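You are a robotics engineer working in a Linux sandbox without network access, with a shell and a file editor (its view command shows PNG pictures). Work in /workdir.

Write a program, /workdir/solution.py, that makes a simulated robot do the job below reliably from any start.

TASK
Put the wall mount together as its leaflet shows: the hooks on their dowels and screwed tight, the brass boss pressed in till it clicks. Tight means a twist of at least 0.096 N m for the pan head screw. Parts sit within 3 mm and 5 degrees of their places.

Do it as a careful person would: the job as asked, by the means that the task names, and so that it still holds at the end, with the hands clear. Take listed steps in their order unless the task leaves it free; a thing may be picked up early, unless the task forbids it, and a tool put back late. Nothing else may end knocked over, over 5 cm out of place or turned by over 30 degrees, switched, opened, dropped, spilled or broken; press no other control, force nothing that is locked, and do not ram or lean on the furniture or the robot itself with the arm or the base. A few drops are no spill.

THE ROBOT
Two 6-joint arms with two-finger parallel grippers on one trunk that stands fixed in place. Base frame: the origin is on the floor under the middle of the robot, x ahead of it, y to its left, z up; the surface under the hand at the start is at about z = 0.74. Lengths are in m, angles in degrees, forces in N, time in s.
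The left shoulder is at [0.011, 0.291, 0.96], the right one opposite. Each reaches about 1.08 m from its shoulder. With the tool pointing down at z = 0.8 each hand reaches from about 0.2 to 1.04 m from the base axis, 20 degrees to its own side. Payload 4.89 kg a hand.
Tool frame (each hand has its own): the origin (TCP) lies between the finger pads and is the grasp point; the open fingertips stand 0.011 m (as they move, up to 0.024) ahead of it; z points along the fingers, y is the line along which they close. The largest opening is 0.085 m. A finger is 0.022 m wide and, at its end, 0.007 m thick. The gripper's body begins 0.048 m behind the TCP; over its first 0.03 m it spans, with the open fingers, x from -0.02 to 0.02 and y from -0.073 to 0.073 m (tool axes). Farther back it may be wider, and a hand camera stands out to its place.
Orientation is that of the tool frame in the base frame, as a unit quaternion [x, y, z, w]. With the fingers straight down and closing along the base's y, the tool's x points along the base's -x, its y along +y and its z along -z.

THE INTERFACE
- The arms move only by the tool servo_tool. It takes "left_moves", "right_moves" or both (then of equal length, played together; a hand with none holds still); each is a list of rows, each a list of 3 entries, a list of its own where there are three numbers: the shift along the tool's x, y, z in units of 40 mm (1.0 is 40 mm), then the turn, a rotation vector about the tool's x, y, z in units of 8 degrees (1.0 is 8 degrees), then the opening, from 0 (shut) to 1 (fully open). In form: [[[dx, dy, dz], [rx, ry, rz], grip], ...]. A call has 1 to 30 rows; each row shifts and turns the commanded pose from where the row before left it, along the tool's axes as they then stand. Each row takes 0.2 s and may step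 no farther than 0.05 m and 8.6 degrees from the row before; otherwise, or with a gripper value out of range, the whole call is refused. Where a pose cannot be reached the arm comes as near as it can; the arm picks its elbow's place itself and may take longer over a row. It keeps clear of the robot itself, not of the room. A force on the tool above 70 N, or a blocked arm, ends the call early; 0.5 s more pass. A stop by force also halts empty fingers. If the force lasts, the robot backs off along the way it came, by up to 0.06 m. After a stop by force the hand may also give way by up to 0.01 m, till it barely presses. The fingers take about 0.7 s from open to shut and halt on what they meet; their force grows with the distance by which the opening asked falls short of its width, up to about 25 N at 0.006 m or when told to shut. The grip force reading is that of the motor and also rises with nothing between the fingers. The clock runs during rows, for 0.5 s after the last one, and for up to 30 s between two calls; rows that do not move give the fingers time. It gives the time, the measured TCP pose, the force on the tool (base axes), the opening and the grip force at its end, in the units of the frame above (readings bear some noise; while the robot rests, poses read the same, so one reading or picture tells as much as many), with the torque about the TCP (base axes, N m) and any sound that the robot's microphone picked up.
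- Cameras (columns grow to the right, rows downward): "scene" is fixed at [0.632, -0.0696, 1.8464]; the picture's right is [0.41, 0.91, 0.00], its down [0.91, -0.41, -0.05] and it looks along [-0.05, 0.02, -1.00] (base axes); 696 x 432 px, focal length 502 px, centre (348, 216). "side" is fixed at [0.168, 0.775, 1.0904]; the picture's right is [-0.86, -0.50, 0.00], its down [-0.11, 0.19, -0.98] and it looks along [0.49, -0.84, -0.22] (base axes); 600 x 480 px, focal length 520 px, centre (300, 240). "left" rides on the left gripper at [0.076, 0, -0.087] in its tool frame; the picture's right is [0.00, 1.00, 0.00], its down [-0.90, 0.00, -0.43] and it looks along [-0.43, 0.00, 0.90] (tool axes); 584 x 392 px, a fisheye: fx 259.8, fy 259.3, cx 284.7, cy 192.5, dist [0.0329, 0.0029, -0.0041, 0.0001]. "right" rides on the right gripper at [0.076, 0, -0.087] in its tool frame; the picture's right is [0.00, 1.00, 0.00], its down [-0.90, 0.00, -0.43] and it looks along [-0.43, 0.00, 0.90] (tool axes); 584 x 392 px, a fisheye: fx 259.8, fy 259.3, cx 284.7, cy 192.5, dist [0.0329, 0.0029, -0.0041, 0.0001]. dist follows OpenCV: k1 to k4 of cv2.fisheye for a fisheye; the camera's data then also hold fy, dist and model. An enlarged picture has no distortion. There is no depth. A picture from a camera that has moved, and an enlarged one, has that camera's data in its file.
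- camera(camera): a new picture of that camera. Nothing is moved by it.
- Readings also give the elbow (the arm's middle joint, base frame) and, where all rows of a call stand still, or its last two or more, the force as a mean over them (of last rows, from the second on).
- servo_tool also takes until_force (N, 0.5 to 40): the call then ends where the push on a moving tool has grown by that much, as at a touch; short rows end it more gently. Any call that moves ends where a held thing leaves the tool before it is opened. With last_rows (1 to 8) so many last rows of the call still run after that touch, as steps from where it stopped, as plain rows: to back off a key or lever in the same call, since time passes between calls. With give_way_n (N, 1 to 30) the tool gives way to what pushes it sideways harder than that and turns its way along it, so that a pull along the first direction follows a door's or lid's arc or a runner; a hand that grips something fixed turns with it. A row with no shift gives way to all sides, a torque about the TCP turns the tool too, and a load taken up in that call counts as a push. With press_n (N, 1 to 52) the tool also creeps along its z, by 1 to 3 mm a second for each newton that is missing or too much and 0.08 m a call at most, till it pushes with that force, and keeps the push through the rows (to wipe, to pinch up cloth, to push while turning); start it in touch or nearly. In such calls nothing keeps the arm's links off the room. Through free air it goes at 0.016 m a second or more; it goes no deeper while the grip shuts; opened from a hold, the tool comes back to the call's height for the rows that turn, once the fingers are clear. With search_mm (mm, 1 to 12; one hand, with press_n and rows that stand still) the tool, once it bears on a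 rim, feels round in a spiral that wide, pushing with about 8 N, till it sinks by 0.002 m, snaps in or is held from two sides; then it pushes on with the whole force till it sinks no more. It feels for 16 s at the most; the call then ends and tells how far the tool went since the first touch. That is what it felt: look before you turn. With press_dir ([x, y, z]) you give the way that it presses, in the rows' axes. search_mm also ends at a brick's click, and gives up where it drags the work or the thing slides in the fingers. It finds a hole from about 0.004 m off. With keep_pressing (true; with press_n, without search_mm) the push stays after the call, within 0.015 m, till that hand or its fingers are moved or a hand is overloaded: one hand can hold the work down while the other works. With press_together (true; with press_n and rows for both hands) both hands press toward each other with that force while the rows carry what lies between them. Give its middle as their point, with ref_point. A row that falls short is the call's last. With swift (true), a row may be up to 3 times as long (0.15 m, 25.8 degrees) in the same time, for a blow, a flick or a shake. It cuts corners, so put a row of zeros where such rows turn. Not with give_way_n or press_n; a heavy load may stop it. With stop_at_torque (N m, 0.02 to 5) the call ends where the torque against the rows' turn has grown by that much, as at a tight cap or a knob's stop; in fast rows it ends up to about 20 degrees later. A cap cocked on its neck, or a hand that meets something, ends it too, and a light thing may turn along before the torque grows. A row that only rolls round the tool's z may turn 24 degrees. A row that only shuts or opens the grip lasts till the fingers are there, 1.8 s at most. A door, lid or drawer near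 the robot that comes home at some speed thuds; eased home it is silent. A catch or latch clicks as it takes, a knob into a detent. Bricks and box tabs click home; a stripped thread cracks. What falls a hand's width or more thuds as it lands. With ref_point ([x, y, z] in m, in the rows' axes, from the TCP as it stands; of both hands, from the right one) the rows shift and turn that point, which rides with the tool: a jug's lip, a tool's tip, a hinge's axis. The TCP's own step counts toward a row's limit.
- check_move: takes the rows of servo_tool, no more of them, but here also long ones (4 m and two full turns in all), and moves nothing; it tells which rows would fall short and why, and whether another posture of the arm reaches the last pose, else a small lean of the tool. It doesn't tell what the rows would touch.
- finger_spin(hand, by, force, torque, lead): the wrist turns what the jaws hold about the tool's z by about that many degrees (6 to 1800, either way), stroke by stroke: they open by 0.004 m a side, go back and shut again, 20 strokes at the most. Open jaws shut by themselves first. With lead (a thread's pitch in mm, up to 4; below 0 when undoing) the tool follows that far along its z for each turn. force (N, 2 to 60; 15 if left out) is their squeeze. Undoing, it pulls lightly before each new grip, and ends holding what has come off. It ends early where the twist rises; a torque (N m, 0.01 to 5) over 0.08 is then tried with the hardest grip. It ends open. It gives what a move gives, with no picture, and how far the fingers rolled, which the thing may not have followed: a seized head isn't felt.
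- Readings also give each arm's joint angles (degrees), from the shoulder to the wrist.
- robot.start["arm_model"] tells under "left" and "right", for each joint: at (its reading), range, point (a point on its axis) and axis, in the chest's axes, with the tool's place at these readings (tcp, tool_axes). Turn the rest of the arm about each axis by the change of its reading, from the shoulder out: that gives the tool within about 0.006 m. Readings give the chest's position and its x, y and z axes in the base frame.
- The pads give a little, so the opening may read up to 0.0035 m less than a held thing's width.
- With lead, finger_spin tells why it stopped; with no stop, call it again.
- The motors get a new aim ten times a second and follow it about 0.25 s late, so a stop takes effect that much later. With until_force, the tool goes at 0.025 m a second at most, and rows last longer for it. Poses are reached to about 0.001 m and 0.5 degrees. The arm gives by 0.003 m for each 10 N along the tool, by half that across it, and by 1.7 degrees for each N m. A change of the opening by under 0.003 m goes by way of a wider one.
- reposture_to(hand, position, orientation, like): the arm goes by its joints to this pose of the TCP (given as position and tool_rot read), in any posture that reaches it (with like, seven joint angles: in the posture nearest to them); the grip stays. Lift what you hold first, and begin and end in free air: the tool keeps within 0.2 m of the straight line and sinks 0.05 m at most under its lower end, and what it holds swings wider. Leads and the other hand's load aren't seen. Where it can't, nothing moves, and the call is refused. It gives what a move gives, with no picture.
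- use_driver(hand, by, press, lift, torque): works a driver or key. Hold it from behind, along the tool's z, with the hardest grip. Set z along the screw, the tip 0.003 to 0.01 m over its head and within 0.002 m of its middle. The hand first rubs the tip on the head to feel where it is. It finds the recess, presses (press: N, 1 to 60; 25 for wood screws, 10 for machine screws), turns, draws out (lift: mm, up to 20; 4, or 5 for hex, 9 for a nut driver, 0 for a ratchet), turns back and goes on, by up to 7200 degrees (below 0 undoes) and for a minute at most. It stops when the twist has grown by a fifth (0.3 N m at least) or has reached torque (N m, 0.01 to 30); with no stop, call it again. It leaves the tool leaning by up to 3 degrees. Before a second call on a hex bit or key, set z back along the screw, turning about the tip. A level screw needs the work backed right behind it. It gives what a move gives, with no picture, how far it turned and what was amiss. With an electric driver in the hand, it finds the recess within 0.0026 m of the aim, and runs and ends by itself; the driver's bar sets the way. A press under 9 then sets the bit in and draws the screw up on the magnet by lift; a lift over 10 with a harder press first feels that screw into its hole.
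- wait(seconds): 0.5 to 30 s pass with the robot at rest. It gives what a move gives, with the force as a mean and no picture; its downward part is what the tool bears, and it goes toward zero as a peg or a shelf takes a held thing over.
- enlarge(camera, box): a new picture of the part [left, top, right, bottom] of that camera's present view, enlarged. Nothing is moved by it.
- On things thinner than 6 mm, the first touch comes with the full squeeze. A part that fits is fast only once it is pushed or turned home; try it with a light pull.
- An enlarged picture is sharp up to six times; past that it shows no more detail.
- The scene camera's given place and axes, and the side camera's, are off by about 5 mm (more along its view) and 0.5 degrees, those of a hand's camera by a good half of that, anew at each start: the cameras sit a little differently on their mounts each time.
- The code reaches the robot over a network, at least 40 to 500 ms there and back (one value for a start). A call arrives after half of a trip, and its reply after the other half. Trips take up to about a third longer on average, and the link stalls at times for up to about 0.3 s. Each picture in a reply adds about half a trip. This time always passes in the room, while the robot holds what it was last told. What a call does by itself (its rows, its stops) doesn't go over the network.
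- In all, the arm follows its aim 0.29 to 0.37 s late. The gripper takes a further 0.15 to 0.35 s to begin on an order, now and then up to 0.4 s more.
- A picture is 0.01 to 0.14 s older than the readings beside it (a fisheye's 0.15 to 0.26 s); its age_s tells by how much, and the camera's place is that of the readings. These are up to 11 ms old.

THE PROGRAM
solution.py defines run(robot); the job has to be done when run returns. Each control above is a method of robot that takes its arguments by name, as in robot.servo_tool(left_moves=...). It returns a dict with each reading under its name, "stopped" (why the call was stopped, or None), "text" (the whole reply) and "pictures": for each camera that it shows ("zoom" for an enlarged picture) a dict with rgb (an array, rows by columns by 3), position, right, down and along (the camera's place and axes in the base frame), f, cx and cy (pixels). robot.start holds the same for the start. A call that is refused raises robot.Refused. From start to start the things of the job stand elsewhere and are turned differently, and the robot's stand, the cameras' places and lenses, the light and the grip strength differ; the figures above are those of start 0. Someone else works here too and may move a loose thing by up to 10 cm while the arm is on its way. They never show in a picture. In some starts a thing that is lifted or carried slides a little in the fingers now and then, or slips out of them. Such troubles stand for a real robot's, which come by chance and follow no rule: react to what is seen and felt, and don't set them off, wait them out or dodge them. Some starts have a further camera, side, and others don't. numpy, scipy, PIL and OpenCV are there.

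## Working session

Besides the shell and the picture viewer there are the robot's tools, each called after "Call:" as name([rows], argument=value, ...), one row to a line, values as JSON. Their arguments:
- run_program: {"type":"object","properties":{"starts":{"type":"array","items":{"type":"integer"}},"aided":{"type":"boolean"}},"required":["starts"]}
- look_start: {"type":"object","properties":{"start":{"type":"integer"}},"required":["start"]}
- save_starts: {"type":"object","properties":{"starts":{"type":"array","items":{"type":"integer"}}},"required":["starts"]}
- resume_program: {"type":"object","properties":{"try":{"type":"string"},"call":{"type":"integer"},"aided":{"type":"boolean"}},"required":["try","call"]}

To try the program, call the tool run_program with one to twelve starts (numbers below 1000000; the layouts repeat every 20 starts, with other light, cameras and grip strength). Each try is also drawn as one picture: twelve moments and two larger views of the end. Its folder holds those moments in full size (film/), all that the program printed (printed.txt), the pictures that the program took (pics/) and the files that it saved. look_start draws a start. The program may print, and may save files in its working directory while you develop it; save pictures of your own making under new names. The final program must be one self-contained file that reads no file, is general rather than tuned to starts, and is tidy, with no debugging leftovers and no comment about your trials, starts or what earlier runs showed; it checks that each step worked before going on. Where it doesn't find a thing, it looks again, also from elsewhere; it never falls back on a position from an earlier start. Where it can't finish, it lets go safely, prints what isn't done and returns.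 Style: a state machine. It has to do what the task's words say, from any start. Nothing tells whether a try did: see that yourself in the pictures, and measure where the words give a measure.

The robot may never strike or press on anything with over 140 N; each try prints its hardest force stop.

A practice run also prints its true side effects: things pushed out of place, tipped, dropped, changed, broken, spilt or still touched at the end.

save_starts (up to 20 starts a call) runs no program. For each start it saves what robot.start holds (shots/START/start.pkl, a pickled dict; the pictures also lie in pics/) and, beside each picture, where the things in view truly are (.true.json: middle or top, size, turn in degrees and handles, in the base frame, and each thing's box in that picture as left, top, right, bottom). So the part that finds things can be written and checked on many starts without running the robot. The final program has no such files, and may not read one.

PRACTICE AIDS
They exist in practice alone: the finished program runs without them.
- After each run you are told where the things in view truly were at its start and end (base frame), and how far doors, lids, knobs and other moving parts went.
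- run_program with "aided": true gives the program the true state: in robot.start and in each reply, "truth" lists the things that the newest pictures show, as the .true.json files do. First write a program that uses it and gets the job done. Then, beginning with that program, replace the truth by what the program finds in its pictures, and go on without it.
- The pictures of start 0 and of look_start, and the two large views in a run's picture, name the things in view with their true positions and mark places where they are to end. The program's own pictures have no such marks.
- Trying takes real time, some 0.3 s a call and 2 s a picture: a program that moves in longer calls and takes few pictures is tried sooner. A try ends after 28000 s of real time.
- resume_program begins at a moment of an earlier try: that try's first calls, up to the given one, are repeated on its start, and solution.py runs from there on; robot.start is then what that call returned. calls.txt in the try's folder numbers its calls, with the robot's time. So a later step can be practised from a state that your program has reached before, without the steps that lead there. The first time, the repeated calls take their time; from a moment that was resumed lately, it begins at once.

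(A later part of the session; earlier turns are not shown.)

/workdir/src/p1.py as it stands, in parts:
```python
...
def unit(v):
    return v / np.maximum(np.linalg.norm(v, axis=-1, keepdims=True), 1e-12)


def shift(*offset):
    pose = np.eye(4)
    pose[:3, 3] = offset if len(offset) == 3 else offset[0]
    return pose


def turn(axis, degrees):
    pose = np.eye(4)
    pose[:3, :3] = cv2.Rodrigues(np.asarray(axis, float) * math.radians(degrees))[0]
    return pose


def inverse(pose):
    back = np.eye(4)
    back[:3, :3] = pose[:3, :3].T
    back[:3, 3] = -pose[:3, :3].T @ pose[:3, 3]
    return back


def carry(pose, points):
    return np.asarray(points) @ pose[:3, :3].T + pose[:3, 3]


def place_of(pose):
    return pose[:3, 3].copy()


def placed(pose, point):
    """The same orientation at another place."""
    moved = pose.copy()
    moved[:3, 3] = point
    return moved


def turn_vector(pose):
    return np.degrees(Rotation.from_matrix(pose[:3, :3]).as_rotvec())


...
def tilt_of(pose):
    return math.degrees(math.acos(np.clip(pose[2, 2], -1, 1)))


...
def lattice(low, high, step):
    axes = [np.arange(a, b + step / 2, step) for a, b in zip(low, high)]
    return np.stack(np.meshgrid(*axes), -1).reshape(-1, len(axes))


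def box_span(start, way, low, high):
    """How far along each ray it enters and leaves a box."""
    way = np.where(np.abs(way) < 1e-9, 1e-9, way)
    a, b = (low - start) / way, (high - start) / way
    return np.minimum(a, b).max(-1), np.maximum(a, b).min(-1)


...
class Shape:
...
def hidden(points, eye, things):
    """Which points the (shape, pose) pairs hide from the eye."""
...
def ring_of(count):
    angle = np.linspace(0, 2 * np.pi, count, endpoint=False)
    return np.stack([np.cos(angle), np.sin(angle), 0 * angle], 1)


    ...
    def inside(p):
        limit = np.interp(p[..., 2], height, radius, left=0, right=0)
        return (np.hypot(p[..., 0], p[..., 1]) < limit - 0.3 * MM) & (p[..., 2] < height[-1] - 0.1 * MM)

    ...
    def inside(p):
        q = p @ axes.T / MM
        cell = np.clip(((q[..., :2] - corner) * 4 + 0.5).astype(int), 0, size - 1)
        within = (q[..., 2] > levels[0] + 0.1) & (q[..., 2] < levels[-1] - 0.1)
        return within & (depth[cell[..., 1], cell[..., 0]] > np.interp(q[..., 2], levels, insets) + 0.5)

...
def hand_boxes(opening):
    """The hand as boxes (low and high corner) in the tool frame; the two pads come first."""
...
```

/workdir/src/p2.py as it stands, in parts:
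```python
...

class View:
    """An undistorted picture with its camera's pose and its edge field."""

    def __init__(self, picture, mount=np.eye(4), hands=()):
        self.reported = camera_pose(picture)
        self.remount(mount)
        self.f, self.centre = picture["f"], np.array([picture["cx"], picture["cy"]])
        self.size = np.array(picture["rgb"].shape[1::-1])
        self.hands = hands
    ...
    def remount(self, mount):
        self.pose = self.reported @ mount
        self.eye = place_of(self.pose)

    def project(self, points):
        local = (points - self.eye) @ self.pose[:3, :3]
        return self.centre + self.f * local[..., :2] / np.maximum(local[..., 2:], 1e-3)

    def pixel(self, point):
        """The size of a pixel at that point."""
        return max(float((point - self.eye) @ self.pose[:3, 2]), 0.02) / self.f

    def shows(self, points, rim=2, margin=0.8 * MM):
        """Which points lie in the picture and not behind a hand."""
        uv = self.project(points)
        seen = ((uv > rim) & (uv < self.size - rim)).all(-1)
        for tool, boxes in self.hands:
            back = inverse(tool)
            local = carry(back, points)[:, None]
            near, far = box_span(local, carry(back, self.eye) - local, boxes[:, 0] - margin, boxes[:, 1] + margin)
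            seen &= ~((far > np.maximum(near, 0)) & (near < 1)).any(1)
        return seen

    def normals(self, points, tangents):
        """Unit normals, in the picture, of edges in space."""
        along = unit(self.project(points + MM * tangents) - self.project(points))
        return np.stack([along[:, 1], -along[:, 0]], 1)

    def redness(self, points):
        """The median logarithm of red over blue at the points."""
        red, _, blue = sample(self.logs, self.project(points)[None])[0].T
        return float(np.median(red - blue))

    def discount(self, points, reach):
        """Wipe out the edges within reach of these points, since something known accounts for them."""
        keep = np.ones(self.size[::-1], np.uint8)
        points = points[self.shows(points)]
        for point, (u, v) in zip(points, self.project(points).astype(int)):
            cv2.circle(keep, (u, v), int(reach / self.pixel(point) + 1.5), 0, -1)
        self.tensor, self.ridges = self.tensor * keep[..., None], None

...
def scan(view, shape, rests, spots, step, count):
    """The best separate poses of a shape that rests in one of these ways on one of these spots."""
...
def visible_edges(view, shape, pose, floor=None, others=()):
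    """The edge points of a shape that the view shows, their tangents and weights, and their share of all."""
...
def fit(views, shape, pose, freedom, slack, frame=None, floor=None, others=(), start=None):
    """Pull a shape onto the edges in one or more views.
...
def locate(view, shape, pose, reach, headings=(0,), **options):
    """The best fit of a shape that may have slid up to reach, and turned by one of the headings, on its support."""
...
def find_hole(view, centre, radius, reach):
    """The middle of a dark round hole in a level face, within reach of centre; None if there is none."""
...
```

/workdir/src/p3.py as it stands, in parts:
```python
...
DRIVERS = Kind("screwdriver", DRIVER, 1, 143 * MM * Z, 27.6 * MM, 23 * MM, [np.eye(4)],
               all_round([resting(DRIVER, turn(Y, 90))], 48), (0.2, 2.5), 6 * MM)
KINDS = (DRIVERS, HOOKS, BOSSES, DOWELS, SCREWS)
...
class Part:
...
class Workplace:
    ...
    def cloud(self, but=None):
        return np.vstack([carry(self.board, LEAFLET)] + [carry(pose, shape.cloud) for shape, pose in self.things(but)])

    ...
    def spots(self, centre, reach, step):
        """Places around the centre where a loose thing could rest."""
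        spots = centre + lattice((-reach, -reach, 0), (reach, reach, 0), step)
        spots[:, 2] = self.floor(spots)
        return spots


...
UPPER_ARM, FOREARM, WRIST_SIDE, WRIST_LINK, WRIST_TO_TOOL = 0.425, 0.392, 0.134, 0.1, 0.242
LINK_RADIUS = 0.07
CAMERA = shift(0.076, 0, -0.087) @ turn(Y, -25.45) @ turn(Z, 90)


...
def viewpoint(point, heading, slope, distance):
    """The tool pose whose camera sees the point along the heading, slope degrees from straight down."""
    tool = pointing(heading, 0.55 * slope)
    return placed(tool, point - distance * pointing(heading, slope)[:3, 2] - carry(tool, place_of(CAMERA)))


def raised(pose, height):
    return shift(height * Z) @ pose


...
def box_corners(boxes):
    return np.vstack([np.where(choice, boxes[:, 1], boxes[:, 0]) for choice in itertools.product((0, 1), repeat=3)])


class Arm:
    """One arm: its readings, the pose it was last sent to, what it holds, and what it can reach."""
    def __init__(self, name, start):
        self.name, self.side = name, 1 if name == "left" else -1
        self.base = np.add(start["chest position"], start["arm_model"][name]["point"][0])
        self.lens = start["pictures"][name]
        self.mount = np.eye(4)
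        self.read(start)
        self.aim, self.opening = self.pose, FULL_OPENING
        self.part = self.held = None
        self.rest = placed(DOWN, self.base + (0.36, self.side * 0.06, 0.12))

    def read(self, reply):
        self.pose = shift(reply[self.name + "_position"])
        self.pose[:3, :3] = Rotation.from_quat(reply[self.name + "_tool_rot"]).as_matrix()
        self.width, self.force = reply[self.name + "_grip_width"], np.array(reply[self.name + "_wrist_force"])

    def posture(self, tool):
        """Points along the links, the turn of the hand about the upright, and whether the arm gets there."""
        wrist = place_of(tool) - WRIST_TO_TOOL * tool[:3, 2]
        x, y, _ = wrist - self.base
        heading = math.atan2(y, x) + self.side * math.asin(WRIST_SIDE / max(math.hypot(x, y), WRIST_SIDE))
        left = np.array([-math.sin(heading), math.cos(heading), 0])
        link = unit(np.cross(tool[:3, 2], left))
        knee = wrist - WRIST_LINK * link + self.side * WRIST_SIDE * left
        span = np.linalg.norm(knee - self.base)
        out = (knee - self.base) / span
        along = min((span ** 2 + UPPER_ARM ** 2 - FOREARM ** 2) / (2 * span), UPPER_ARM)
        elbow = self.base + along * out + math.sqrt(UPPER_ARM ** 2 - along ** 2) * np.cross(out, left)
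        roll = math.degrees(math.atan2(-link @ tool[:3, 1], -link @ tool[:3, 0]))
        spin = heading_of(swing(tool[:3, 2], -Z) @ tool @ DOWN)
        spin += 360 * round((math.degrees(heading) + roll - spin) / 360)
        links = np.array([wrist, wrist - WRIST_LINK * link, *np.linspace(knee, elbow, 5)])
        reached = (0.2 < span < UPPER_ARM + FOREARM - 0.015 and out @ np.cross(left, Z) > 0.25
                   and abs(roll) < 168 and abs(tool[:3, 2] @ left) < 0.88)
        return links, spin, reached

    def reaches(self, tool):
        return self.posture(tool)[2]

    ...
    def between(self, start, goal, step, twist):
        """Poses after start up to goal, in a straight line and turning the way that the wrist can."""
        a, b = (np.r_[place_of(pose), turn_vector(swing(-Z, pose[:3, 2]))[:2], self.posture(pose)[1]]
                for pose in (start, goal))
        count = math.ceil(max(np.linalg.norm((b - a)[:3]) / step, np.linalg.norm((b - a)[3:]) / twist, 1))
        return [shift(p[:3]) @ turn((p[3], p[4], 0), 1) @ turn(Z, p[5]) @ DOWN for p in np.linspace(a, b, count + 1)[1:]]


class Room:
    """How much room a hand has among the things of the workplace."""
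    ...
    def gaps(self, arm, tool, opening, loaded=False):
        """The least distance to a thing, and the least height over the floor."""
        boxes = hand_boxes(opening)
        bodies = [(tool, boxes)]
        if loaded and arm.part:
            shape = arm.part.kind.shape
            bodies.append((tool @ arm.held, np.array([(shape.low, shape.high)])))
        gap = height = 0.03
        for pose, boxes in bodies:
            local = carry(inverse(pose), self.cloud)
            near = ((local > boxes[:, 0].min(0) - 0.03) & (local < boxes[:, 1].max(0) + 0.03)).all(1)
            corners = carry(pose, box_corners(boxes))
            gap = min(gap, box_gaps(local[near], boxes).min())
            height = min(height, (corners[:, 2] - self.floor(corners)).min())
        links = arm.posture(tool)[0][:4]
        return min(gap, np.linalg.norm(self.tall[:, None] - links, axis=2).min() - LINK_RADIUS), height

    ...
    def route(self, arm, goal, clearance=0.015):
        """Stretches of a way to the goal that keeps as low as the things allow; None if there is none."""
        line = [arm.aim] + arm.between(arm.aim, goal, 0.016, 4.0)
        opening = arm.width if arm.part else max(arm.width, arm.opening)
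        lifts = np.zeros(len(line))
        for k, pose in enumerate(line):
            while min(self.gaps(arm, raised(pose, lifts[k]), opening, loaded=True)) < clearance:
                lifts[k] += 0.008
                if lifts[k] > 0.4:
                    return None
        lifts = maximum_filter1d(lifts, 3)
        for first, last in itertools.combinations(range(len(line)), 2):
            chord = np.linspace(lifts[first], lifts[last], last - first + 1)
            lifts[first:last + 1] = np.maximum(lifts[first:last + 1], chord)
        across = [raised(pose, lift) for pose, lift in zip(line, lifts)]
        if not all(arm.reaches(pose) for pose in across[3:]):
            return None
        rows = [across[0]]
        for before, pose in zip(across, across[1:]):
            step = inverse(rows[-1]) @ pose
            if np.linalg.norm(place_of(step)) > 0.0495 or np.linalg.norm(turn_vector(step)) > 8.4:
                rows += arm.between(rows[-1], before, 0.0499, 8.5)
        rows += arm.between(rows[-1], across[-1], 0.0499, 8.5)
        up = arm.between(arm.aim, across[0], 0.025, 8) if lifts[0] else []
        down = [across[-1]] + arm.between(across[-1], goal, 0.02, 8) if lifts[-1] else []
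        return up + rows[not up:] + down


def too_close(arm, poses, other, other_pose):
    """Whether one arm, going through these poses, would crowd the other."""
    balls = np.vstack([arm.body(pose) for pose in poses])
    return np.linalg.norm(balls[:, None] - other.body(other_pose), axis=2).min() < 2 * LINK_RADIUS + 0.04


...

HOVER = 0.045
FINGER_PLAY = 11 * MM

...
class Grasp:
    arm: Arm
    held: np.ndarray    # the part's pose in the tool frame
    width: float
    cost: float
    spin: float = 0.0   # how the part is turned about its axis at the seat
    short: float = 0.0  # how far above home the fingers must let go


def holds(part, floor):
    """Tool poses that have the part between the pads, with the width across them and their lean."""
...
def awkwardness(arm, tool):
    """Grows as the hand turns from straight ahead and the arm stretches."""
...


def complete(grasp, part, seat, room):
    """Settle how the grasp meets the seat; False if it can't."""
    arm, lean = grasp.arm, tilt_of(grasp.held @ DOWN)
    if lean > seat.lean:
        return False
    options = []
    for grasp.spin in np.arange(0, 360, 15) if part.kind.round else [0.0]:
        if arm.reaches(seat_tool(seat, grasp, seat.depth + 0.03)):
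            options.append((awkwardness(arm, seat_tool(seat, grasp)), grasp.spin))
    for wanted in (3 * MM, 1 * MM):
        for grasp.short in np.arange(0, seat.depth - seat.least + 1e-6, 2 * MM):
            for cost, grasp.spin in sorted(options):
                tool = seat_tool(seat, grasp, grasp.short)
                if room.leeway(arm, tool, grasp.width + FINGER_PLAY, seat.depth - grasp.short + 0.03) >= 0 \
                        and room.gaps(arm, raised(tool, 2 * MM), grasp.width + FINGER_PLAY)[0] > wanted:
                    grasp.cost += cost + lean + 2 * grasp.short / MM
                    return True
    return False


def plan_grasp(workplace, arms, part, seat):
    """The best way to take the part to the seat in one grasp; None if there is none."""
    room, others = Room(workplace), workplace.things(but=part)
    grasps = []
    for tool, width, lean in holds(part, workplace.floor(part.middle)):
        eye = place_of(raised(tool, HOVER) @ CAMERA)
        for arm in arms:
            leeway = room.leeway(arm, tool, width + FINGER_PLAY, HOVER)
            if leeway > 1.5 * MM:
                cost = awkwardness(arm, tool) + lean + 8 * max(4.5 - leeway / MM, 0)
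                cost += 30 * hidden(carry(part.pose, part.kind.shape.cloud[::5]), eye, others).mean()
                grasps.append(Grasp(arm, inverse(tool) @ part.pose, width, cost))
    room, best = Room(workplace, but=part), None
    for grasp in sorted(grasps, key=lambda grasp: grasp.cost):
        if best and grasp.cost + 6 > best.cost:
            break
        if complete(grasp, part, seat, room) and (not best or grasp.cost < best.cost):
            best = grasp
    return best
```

```bash
cd /workdir; python3 - <<'E'
s=open('src/p3.py').read()
a=s.index('def plan_grasp')
s=s[:a]+'''def hover_height(part, tool, width):
    """How far above the grasp the fingertips clear the part."""
    lowest = carry(tool, box_corners(hand_boxes(width)))[:, 2].min()
    return max(carry(part.pose, part.kind.shape.cloud)[:, 2].max() - lowest + 0.02, 0.045)


def plan_grasp(workplace, arms, parts, seat):
    """The best way to take one of the parts to the seat in one grasp; None if there is none."""
    options = [(awkwardness(arm, tool) + 2 * lean, arm, part, tool, width)
               for part in parts for tool, width, lean in holds(part, workplace.floor(part.middle))
               for arm in arms if arm.reaches(tool)]
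    room, best = Room(workplace), None
    rooms = {part: Room(workplace, but=part) for part in parts}
    for cost, arm, part, tool, width in sorted(options, key=lambda option: option[0]):
        if best and cost + 9 > best.cost:
            break
        hover = hover_height(part, tool, width)
        leeway = room.leeway(arm, tool, width + FINGER_PLAY, hover)
        if leeway < 1.5 * MM:
            continue
        eye = place_of(raised(tool, hover) @ CAMERA)
        cost += 30 * hidden(carry(part.pose, part.kind.shape.cloud[::5]), eye, workplace.things(but=part)).mean()
        grasp = Grasp(arm, part, inverse(tool) @ part.pose, width, hover, cost + 8 * max(4.5 - leeway / MM, 0))
        if complete(grasp, seat, rooms[part]) and (not best or grasp.cost < best.cost):
            best = grasp
    return best
'''
s=s.replace('''    arm: Arm
    held: np.ndarray    # the part's pose in the tool frame
    width: float
    cost: float
''','''    arm: Arm
    part: Part
    held: np.ndarray    # the part's pose in the tool frame
    width: float
    hover: float
    cost: float
''')
s=s.replace('def complete(grasp, part, seat, room):','def complete(grasp, seat, room):').replace("if part.kind.round else [0.0]:","if grasp.part.kind.round else [0.0]:")
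s=s.replace("HOVER = 0.045\n","")
s=s.replace("        self.part = self.held = None\n","        self.grasp = None\n")
s=s.replace('''        if loaded and arm.part:
            shape = arm.part.kind.shape
            bodies.append((tool @ arm.held, np.array([(shape.low, shape.high)])))''','''        if loaded and arm.grasp:
            shape = arm.grasp.part.kind.shape
            bodies.append((tool @ arm.grasp.held, np.array([(shape.low, shape.high)])))''')
s=s.replace("opening = arm.width if arm.part else max(arm.width, arm.opening)","opening = max(arm.width, arm.opening)")
open('src/p3.py','w').write(s)

s=open('src/p2.py').read()
a=s.index("        for tool, boxes in self.hands:"); b=s.index("    def normals(")
s=s[:a]+"        return seen & ~behind_hands(points, self.eye, self.hands)\n\n"+s[b:]
s=s.replace("def shows(self, points, rim=2, margin=0.8 * MM):","def shows(self, points):").replace("seen = ((uv > rim) & (uv < self.size - rim)).all(-1)","seen = ((uv > 2) & (uv < self.size - 2)).all(-1)")
s=s.replace('''class View:''','''def behind_hands(points, eye, hands, margin=0.8 * MM):
    """Which points the (tool pose, boxes) pairs hide from the eye."""
    covered = np.zeros(len(points), bool)
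    for tool, boxes in hands:
        local, lens = carry(inverse(tool), points)[:, None], carry(inverse(tool), eye)
        boxes = boxes[~((lens > boxes[:, 0] - 0.01) & (lens < boxes[:, 1] + 0.01)).all(1)]
        near, far = box_span(local, lens - local, boxes[:, 0] - margin, boxes[:, 1] + margin)
        covered |= ((far > np.maximum(near, 0)) & (near < 1)).any(1)
    return covered


class View:''')
open('src/p2.py','w').write(s)
E
cat > src/p4.py <<'E'


# ---------------------------------------------------------------- moving and looking

class Mishap(Exception):
    """Something did not go as planned; the step in hand has to be taken up again."""


class Hands:
    """Moves the arms and takes their pictures."""

    def __init__(self, robot):
        self.robot = robot
        self.arms = [Arm(name, robot.start) for name in ("left", "right")]
        self.workplace = None
        self.heard = ""

    def other(self, arm):
        return self.arms[arm is self.arms[0]]

    def call(self, control, **arguments):
        reply = getattr(self.robot, control)(**arguments)
        for arm in self.arms:
            arm.read(reply)
        self.heard += reply["text"]
        return reply

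    def follow(self, arm, poses, **options):
        """Send the hand through the poses and let it come to rest; tells why it stopped short, if it did."""
        steps = [inverse(before) @ pose for before, pose in zip([arm.aim, *poses], poses)] + [np.eye(4)]
        rows = [[(place_of(step) / 0.04).tolist(), (turn_vector(step) / 8).tolist(), arm.opening / FULL_OPENING]
                for step in steps]
        for first in range(0, len(rows), 30):
            stopped = self.call("servo_tool", **{arm.name + "_moves": rows[first:first + 30]}, **options)["stopped"]
            if stopped:
                return stopped
        arm.aim = [arm.aim, *poses][-1]
        return None

    def move(self, arm, poses):
        stopped = self.follow(arm, poses)
        if stopped or np.linalg.norm(place_of(arm.pose) - place_of(arm.aim)) > 0.015:
            arm.aim = arm.pose
            raise Mishap(f"the {arm.name} hand did not get through: {stopped}")
        self.check_hold(arm)

    def check_hold(self, arm):
        if arm.grasp and not arm.opening and not arm.holds():
            raise Mishap(f"the {arm.grasp.part.kind.name} has left the fingers")

    def go(self, arm, goal, step=0.02):
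        """Move in a straight line."""
        self.move(arm, arm.between(arm.aim, goal, step, 8))

    def travel(self, arm, goal):
        """Move over whatever is in the way, with the other arm out of it."""
        other = self.other(arm)
        route = Room(self.workplace).route(arm, goal)
        if route is None:
            raise Mishap(f"the {arm.name} hand finds no way")
        if goal is not arm.rest and too_close(arm, route, other, other.aim):
            self.travel(other, other.rest)
        self.move(arm, route)

    def settle(self, arm, goal, tolerance):
        """Go to the pose and take out what the readings show to be left over."""
        self.go(arm, goal)
        for _ in range(4):
            error = goal @ inverse(arm.pose)
            miss = place_of(goal) - place_of(arm.pose)
            if np.linalg.norm(miss * (1, 1, 0.5)) < tolerance and np.linalg.norm(turn_vector(error)) < 0.35:
                break
            arm.aim = placed(turn(turn_vector(error), -0.7) @ goal, place_of(goal) - 0.7 * miss)
            self.go(arm, goal)

    def lower(self, arm, level, force, step):
        """Go straight down to this height of the tool; tells whether something stopped the hand before."""
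        goal = raised(arm.aim, level - arm.aim[2, 3])
        before = arm.force[2]
        stopped = self.follow(arm, arm.between(arm.aim, goal, step, 8), until_force=force)
        if stopped:
            arm.aim = raised(goal, arm.pose[2, 3] - level - max(arm.force[2] - before, 0) * GIVE)
        self.check_hold(arm)
        return bool(stopped)

    def grip(self, arm, opening):
        arm.opening = opening
        self.follow(arm, [])

    def look(self, arm, point, span):
        """An enlarged view, about span wide at the point, from this arm's camera."""
        lens, local = arm.lens, carry(inverse(arm.pose @ CAMERA), point)
        size = np.array(lens["rgb"].shape[1::-1])
        angle = math.atan2(math.hypot(*local[:2]), local[2])
        centre = (lens["cx"], lens["cy"]) + lens["f"] * angle * (1 + lens["dist"][0] * angle ** 2) * unit(local[:2])
        half = np.clip(lens["f"] * math.atan(span / 2 / np.linalg.norm(local)), size[0] / 12, 160)
        centre = np.clip(centre, half + 1, size - half - 1)
        reply = self.robot.enlarge(camera=arm.name, box=np.r_[centre - half, centre + half].tolist())
        return View(reply["pictures"]["zoom"], arm.mount, [(each.pose, hand_boxes(each.width)) for each in self.arms])

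    def look_from(self, point, heading, slope, distance, span):
        """A view of the point from whichever empty hand gets to that viewpoint more easily; None if neither does."""
        goal, room = viewpoint(point, heading, slope, distance), Room(self.workplace)
        arms = [arm for arm in self.arms if not arm.grasp and arm.reaches(goal)
                and min(room.gaps(arm, goal, FULL_OPENING)) > 0.015 and room.route(arm, goal)]
        if not arms:
            return None, None
        arm = min(arms, key=lambda arm: awkwardness(arm, goal))
        arm.opening = FULL_OPENING
        self.travel(arm, goal)
        return arm, self.look(arm, point, span)

    def watch(self, arm, tool, points):
        """Bring the other hand to where it sees the points from the side while this hand is at that pose."""
        other, centre, room = self.other(arm), points.mean(0), Room(self.workplace)
        own_sight = unit(centre - place_of(tool @ CAMERA))
        things = self.workplace.things() + ([(arm.grasp.part.kind.shape, tool @ arm.grasp.held)] if arm.grasp else [])

        def merit(post):
            camera = post @ CAMERA
            eye, sight = place_of(camera), unit(centre - place_of(camera))
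            if (sight @ camera[:3, 2] < 0.88 or not other.reaches(post) or too_close(arm, [tool], other, post)
                    or min(room.gaps(other, post, FULL_OPENING)) < 0.015):
                return -1.0
            hands = [(tool, hand_boxes(arm.width)), (post, hand_boxes(FULL_OPENING))]
            seen = 1 - (hidden(points, eye, things) | behind_hands(points, eye, hands)).mean()
            return seen ** 2 * np.linalg.norm(np.cross(sight, own_sight)) * min(0.36 / np.linalg.norm(centre - eye), 1)

        posts = [viewpoint(centre, -other.side * heading, slope, distance)
                 for heading in (75, 90, 60, 105, 45, 120, 30) for slope in (55, 45) for distance in (0.34, 0.39)]
        best = max(posts, key=merit)
        if merit(best) > max(1.25 * merit(other.aim), 0):
            other.opening = FULL_OPENING
            self.travel(other, best)


def calibrate(hands, arm):
    """Find how this arm's camera sits on its hand, from views of the plaque's holes; gives the plaque's pose."""
    plaque, sightings = hands.workplace.plaque, []
    for heading, slope, distance in ((-70, 45, 0.26), (0, 15, 0.22), (55, 35, 0.23), (0, 48, 0.25),
                                     (-35, 25, 0.27), (-100, 30, 0.24)):
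        centre = carry(plaque, BOSS_HOLE)
        goal = viewpoint(centre, arm.side * heading, slope, distance)
        if len({view for view, _, _ in sightings}) == 4 or not arm.reaches(goal):
            continue
        hands.travel(arm, goal)
        view = hands.look(arm, centre, 0.2)
        found = locate(view, PLAQUE, plaque, 0.012 if sightings else 0.03, (-1.5, 0, 1.5))
        if found.score < 0.2:
            continue
        plaque = found.pose
        for hole, radius in PLAQUE_HOLES:
            seen = find_hole(view, carry(plaque, hole), radius, 2.5 * MM)
            if seen is not None:
                sightings.append((view, hole, view.project(seen)))
    if len(sightings) < 11:
        raise Mishap(f"the {arm.name} camera shows too few of the plaque's holes")

    def mount_and_plaque(x):
        return shift(x[:3] * MM) @ turn(x[3:6], 1), shift(x[6:9] * MM) @ plaque @ turn(Z, x[9])

    def misfit(x):
        mount, pose = mount_and_plaque(x)
        errors = [x[:6] / (3, 3, 3, 0.3, 0.3, 0.3), x[8:9] / 1.0]
        for view, hole, uv in sightings:
            view.remount(mount)
            errors.append((view.project(carry(pose, hole)) - uv) * view.pixel(carry(pose, hole)) / (0.2 * MM))
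        return np.concatenate(errors)

    arm.mount, plaque = mount_and_plaque(least_squares(misfit, np.zeros(10), loss="soft_l1").x)
    return plaque


# ---------------------------------------------------------------- finding the parts

SURE = 0.4


def on_support(kind, pose, reach):
    """The freedom of a part that rests on something level."""
    spins = not kind.round or tilt_of(pose) > 12
    return [reach / MM, reach / MM, 0, 0, 0, 6 * spins]


def refit(view, workplace, part, reach):
    """Fit a resting part again near where it was."""
    shape, others = part.kind.shape, workplace.things(but=part)
    if part.kind is DRIVERS and tilt_of(part.pose) < 12:
        bore = carry(workplace.board, STAND_SPOT) + STAND.high[2] * Z
        return fit([view], shape, part.pose, [1, 1, 0, 1, 1, 0], reach, frame=shift(bore), others=others)
    return fit([view], shape, part.pose, on_support(part.kind, part.pose, reach), reach, shift(part.middle), others=others)


def plausible(view, workplace, kind, pose):
    """Whether a part could be there: it has the right colour and is not inside something else."""
    body = carry(pose, 0.7 * kind.shape.cloud + 0.3 * kind.shape.middle)
    board = carry(workplace.board, lattice((-0.18, -0.42, BOARD), (0.13, 0.42, BOARD), 0.01))
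    board = board[view.shows(board) & (workplace.floor(board) < workplace.board[2, 3] - 0.01)]
    if len(board) > 30 and not kind.redness[0] < view.redness(body) - view.redness(board) < kind.redness[1]:
        return False
    x, y, z = carry(inverse(workplace.board), body).T
    if ((x > 0.15) & (np.abs(y) < 0.2)).mean() > 0.5:
        return False
    return not any(shape.inside(carry(inverse(other), body)).mean() > 0.15 for shape, other in workplace.things())


def look_over(hands, arm, view, centre, reach, fallen=()):
    """Bring the list of parts up to date: drop what has gone from this view, and search it for what is missing."""
    workplace = hands.workplace
    for part in [part for part in workplace.parts if part.loose]:
        found = refit(view, workplace, part, 3 * MM)
        if found.seen > 0.75 and found.score < 0.2:
            found = refit(hands.look(arm, part.middle, 3 * part.kind.shape.radius), workplace, part, 3 * MM)
            if found.score < 0.2:
                workplace.parts.remove(part)
    in_hand = [each.grasp.part for each in hands.arms if each.grasp]
    missing = {kind: kind.count - sum(part.kind is kind for part in workplace.parts + in_hand) for kind in KINDS}
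    if not any(missing.values()):
        return
    for shape, pose in workplace.things():
        found = fit([view], shape, pose, [1.5, 1.5, 0, 0, 0, 0], 2 * MM)
        view.discount(visible_edges(view, shape, found.pose)[0], MM)
    for kind in KINDS:
        rests = kind.standing + (kind.fallen if kind in fallen else [])
        guesses = scan(view, kind.shape, rests, workplace.spots(centre, reach, kind.grain), kind.grain, 8) \
            if missing[kind] else []
        guesses = [Part(kind, pose) for pose in guesses]
        fits = [found for found in (refit(view, workplace, part, kind.grain) for part in guesses) if found.seen > 0.45]
        for found in sorted(fits, key=lambda found: -found.score)[:4]:
            if not missing[kind] or found.score < 0.22 or not plausible(view, workplace, kind, found.pose):
                continue
            part = Part(kind, found.pose)
            found = refit(hands.look(arm, part.middle, 3 * kind.shape.radius), workplace, part, 2 * MM)
            if found.score > SURE and found.seen > 0.45:
                workplace.parts.append(Part(kind, found.pose))
                view.discount(visible_edges(view, kind.shape, found.pose)[0], MM)
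                missing[kind] -= 1


@dataclass
class Mark:
    """What a part is aimed at: a hole's mouth, or the top of a part that stands in a hole."""
    centre: np.ndarray
    radius: float
    part: Part = None

    @property
    def outline(self):
        return self.centre + (self.radius + MM) * ring_of(12) + MM * Z

    def find(self, view, others):
        if not self.part:
            return find_hole(view, self.centre, self.radius, 3.5 * MM)
        top = self.part.kind.shape.high[2] * Z
        found = fit([view], self.part.kind.shape, self.part.pose, [2, 2, 0, 0, 0, 0], 2.5 * MM,
                    floor=self.centre[2] - 8 * MM, others=others)
        return carry(found.pose, top) if found.score > 0.25 and found.seen > 0.4 else None


def fit_held(views, arm, others):
    """Find the part between the fingers, where it may have slid or swung."""
    grasp = arm.grasp
    shape, pose = grasp.part.kind.shape, arm.pose @ grasp.held
    frame = placed(arm.pose, carry(pose, grasp.part.kind.hold))
    best = fit(views, shape, pose, [2, 0.7, 2, 1, 4, 1], 2 * MM, frame, others=others)
    slides = sorted(itertools.product((0, -4, 4, -8, 8), (0, 4, -4, 8, 12), (0, -8, 8, -18, 18, -30, 30)),
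                    key=lambda slide: np.linalg.norm(np.divide(slide, (4, 5, 9))))
    for x, z, swung in slides[1:70]:
        if best.score > 0.5:
            break
        guess = frame @ shift(x * MM, 0, z * MM) @ turn(Y, swung) @ inverse(frame) @ pose
        found = fit(views, shape, guess, [3, 1, 3, 2, 6, 2], 3 * MM, frame, others=others)
        if found.score > best.score + 0.05:
            best = found
    return best
E
python3 - <<'E'
s=open('/workdir/src/p3.py').read()
s=s.replace("LINK_RADIUS = 0.07\n","LINK_RADIUS = 0.07\nGIVE = 0.3 * MM     # along the tool, for each newton\n")
s=s.replace('''    def posture(self, tool):''','''    def holds(self):
        return abs(self.width - self.grasp.width + MM) < 3.5 * MM

    def posture(self, tool):''')
open('/workdir/src/p3.py','w').write(s)
E
```

```text
(no output)
```

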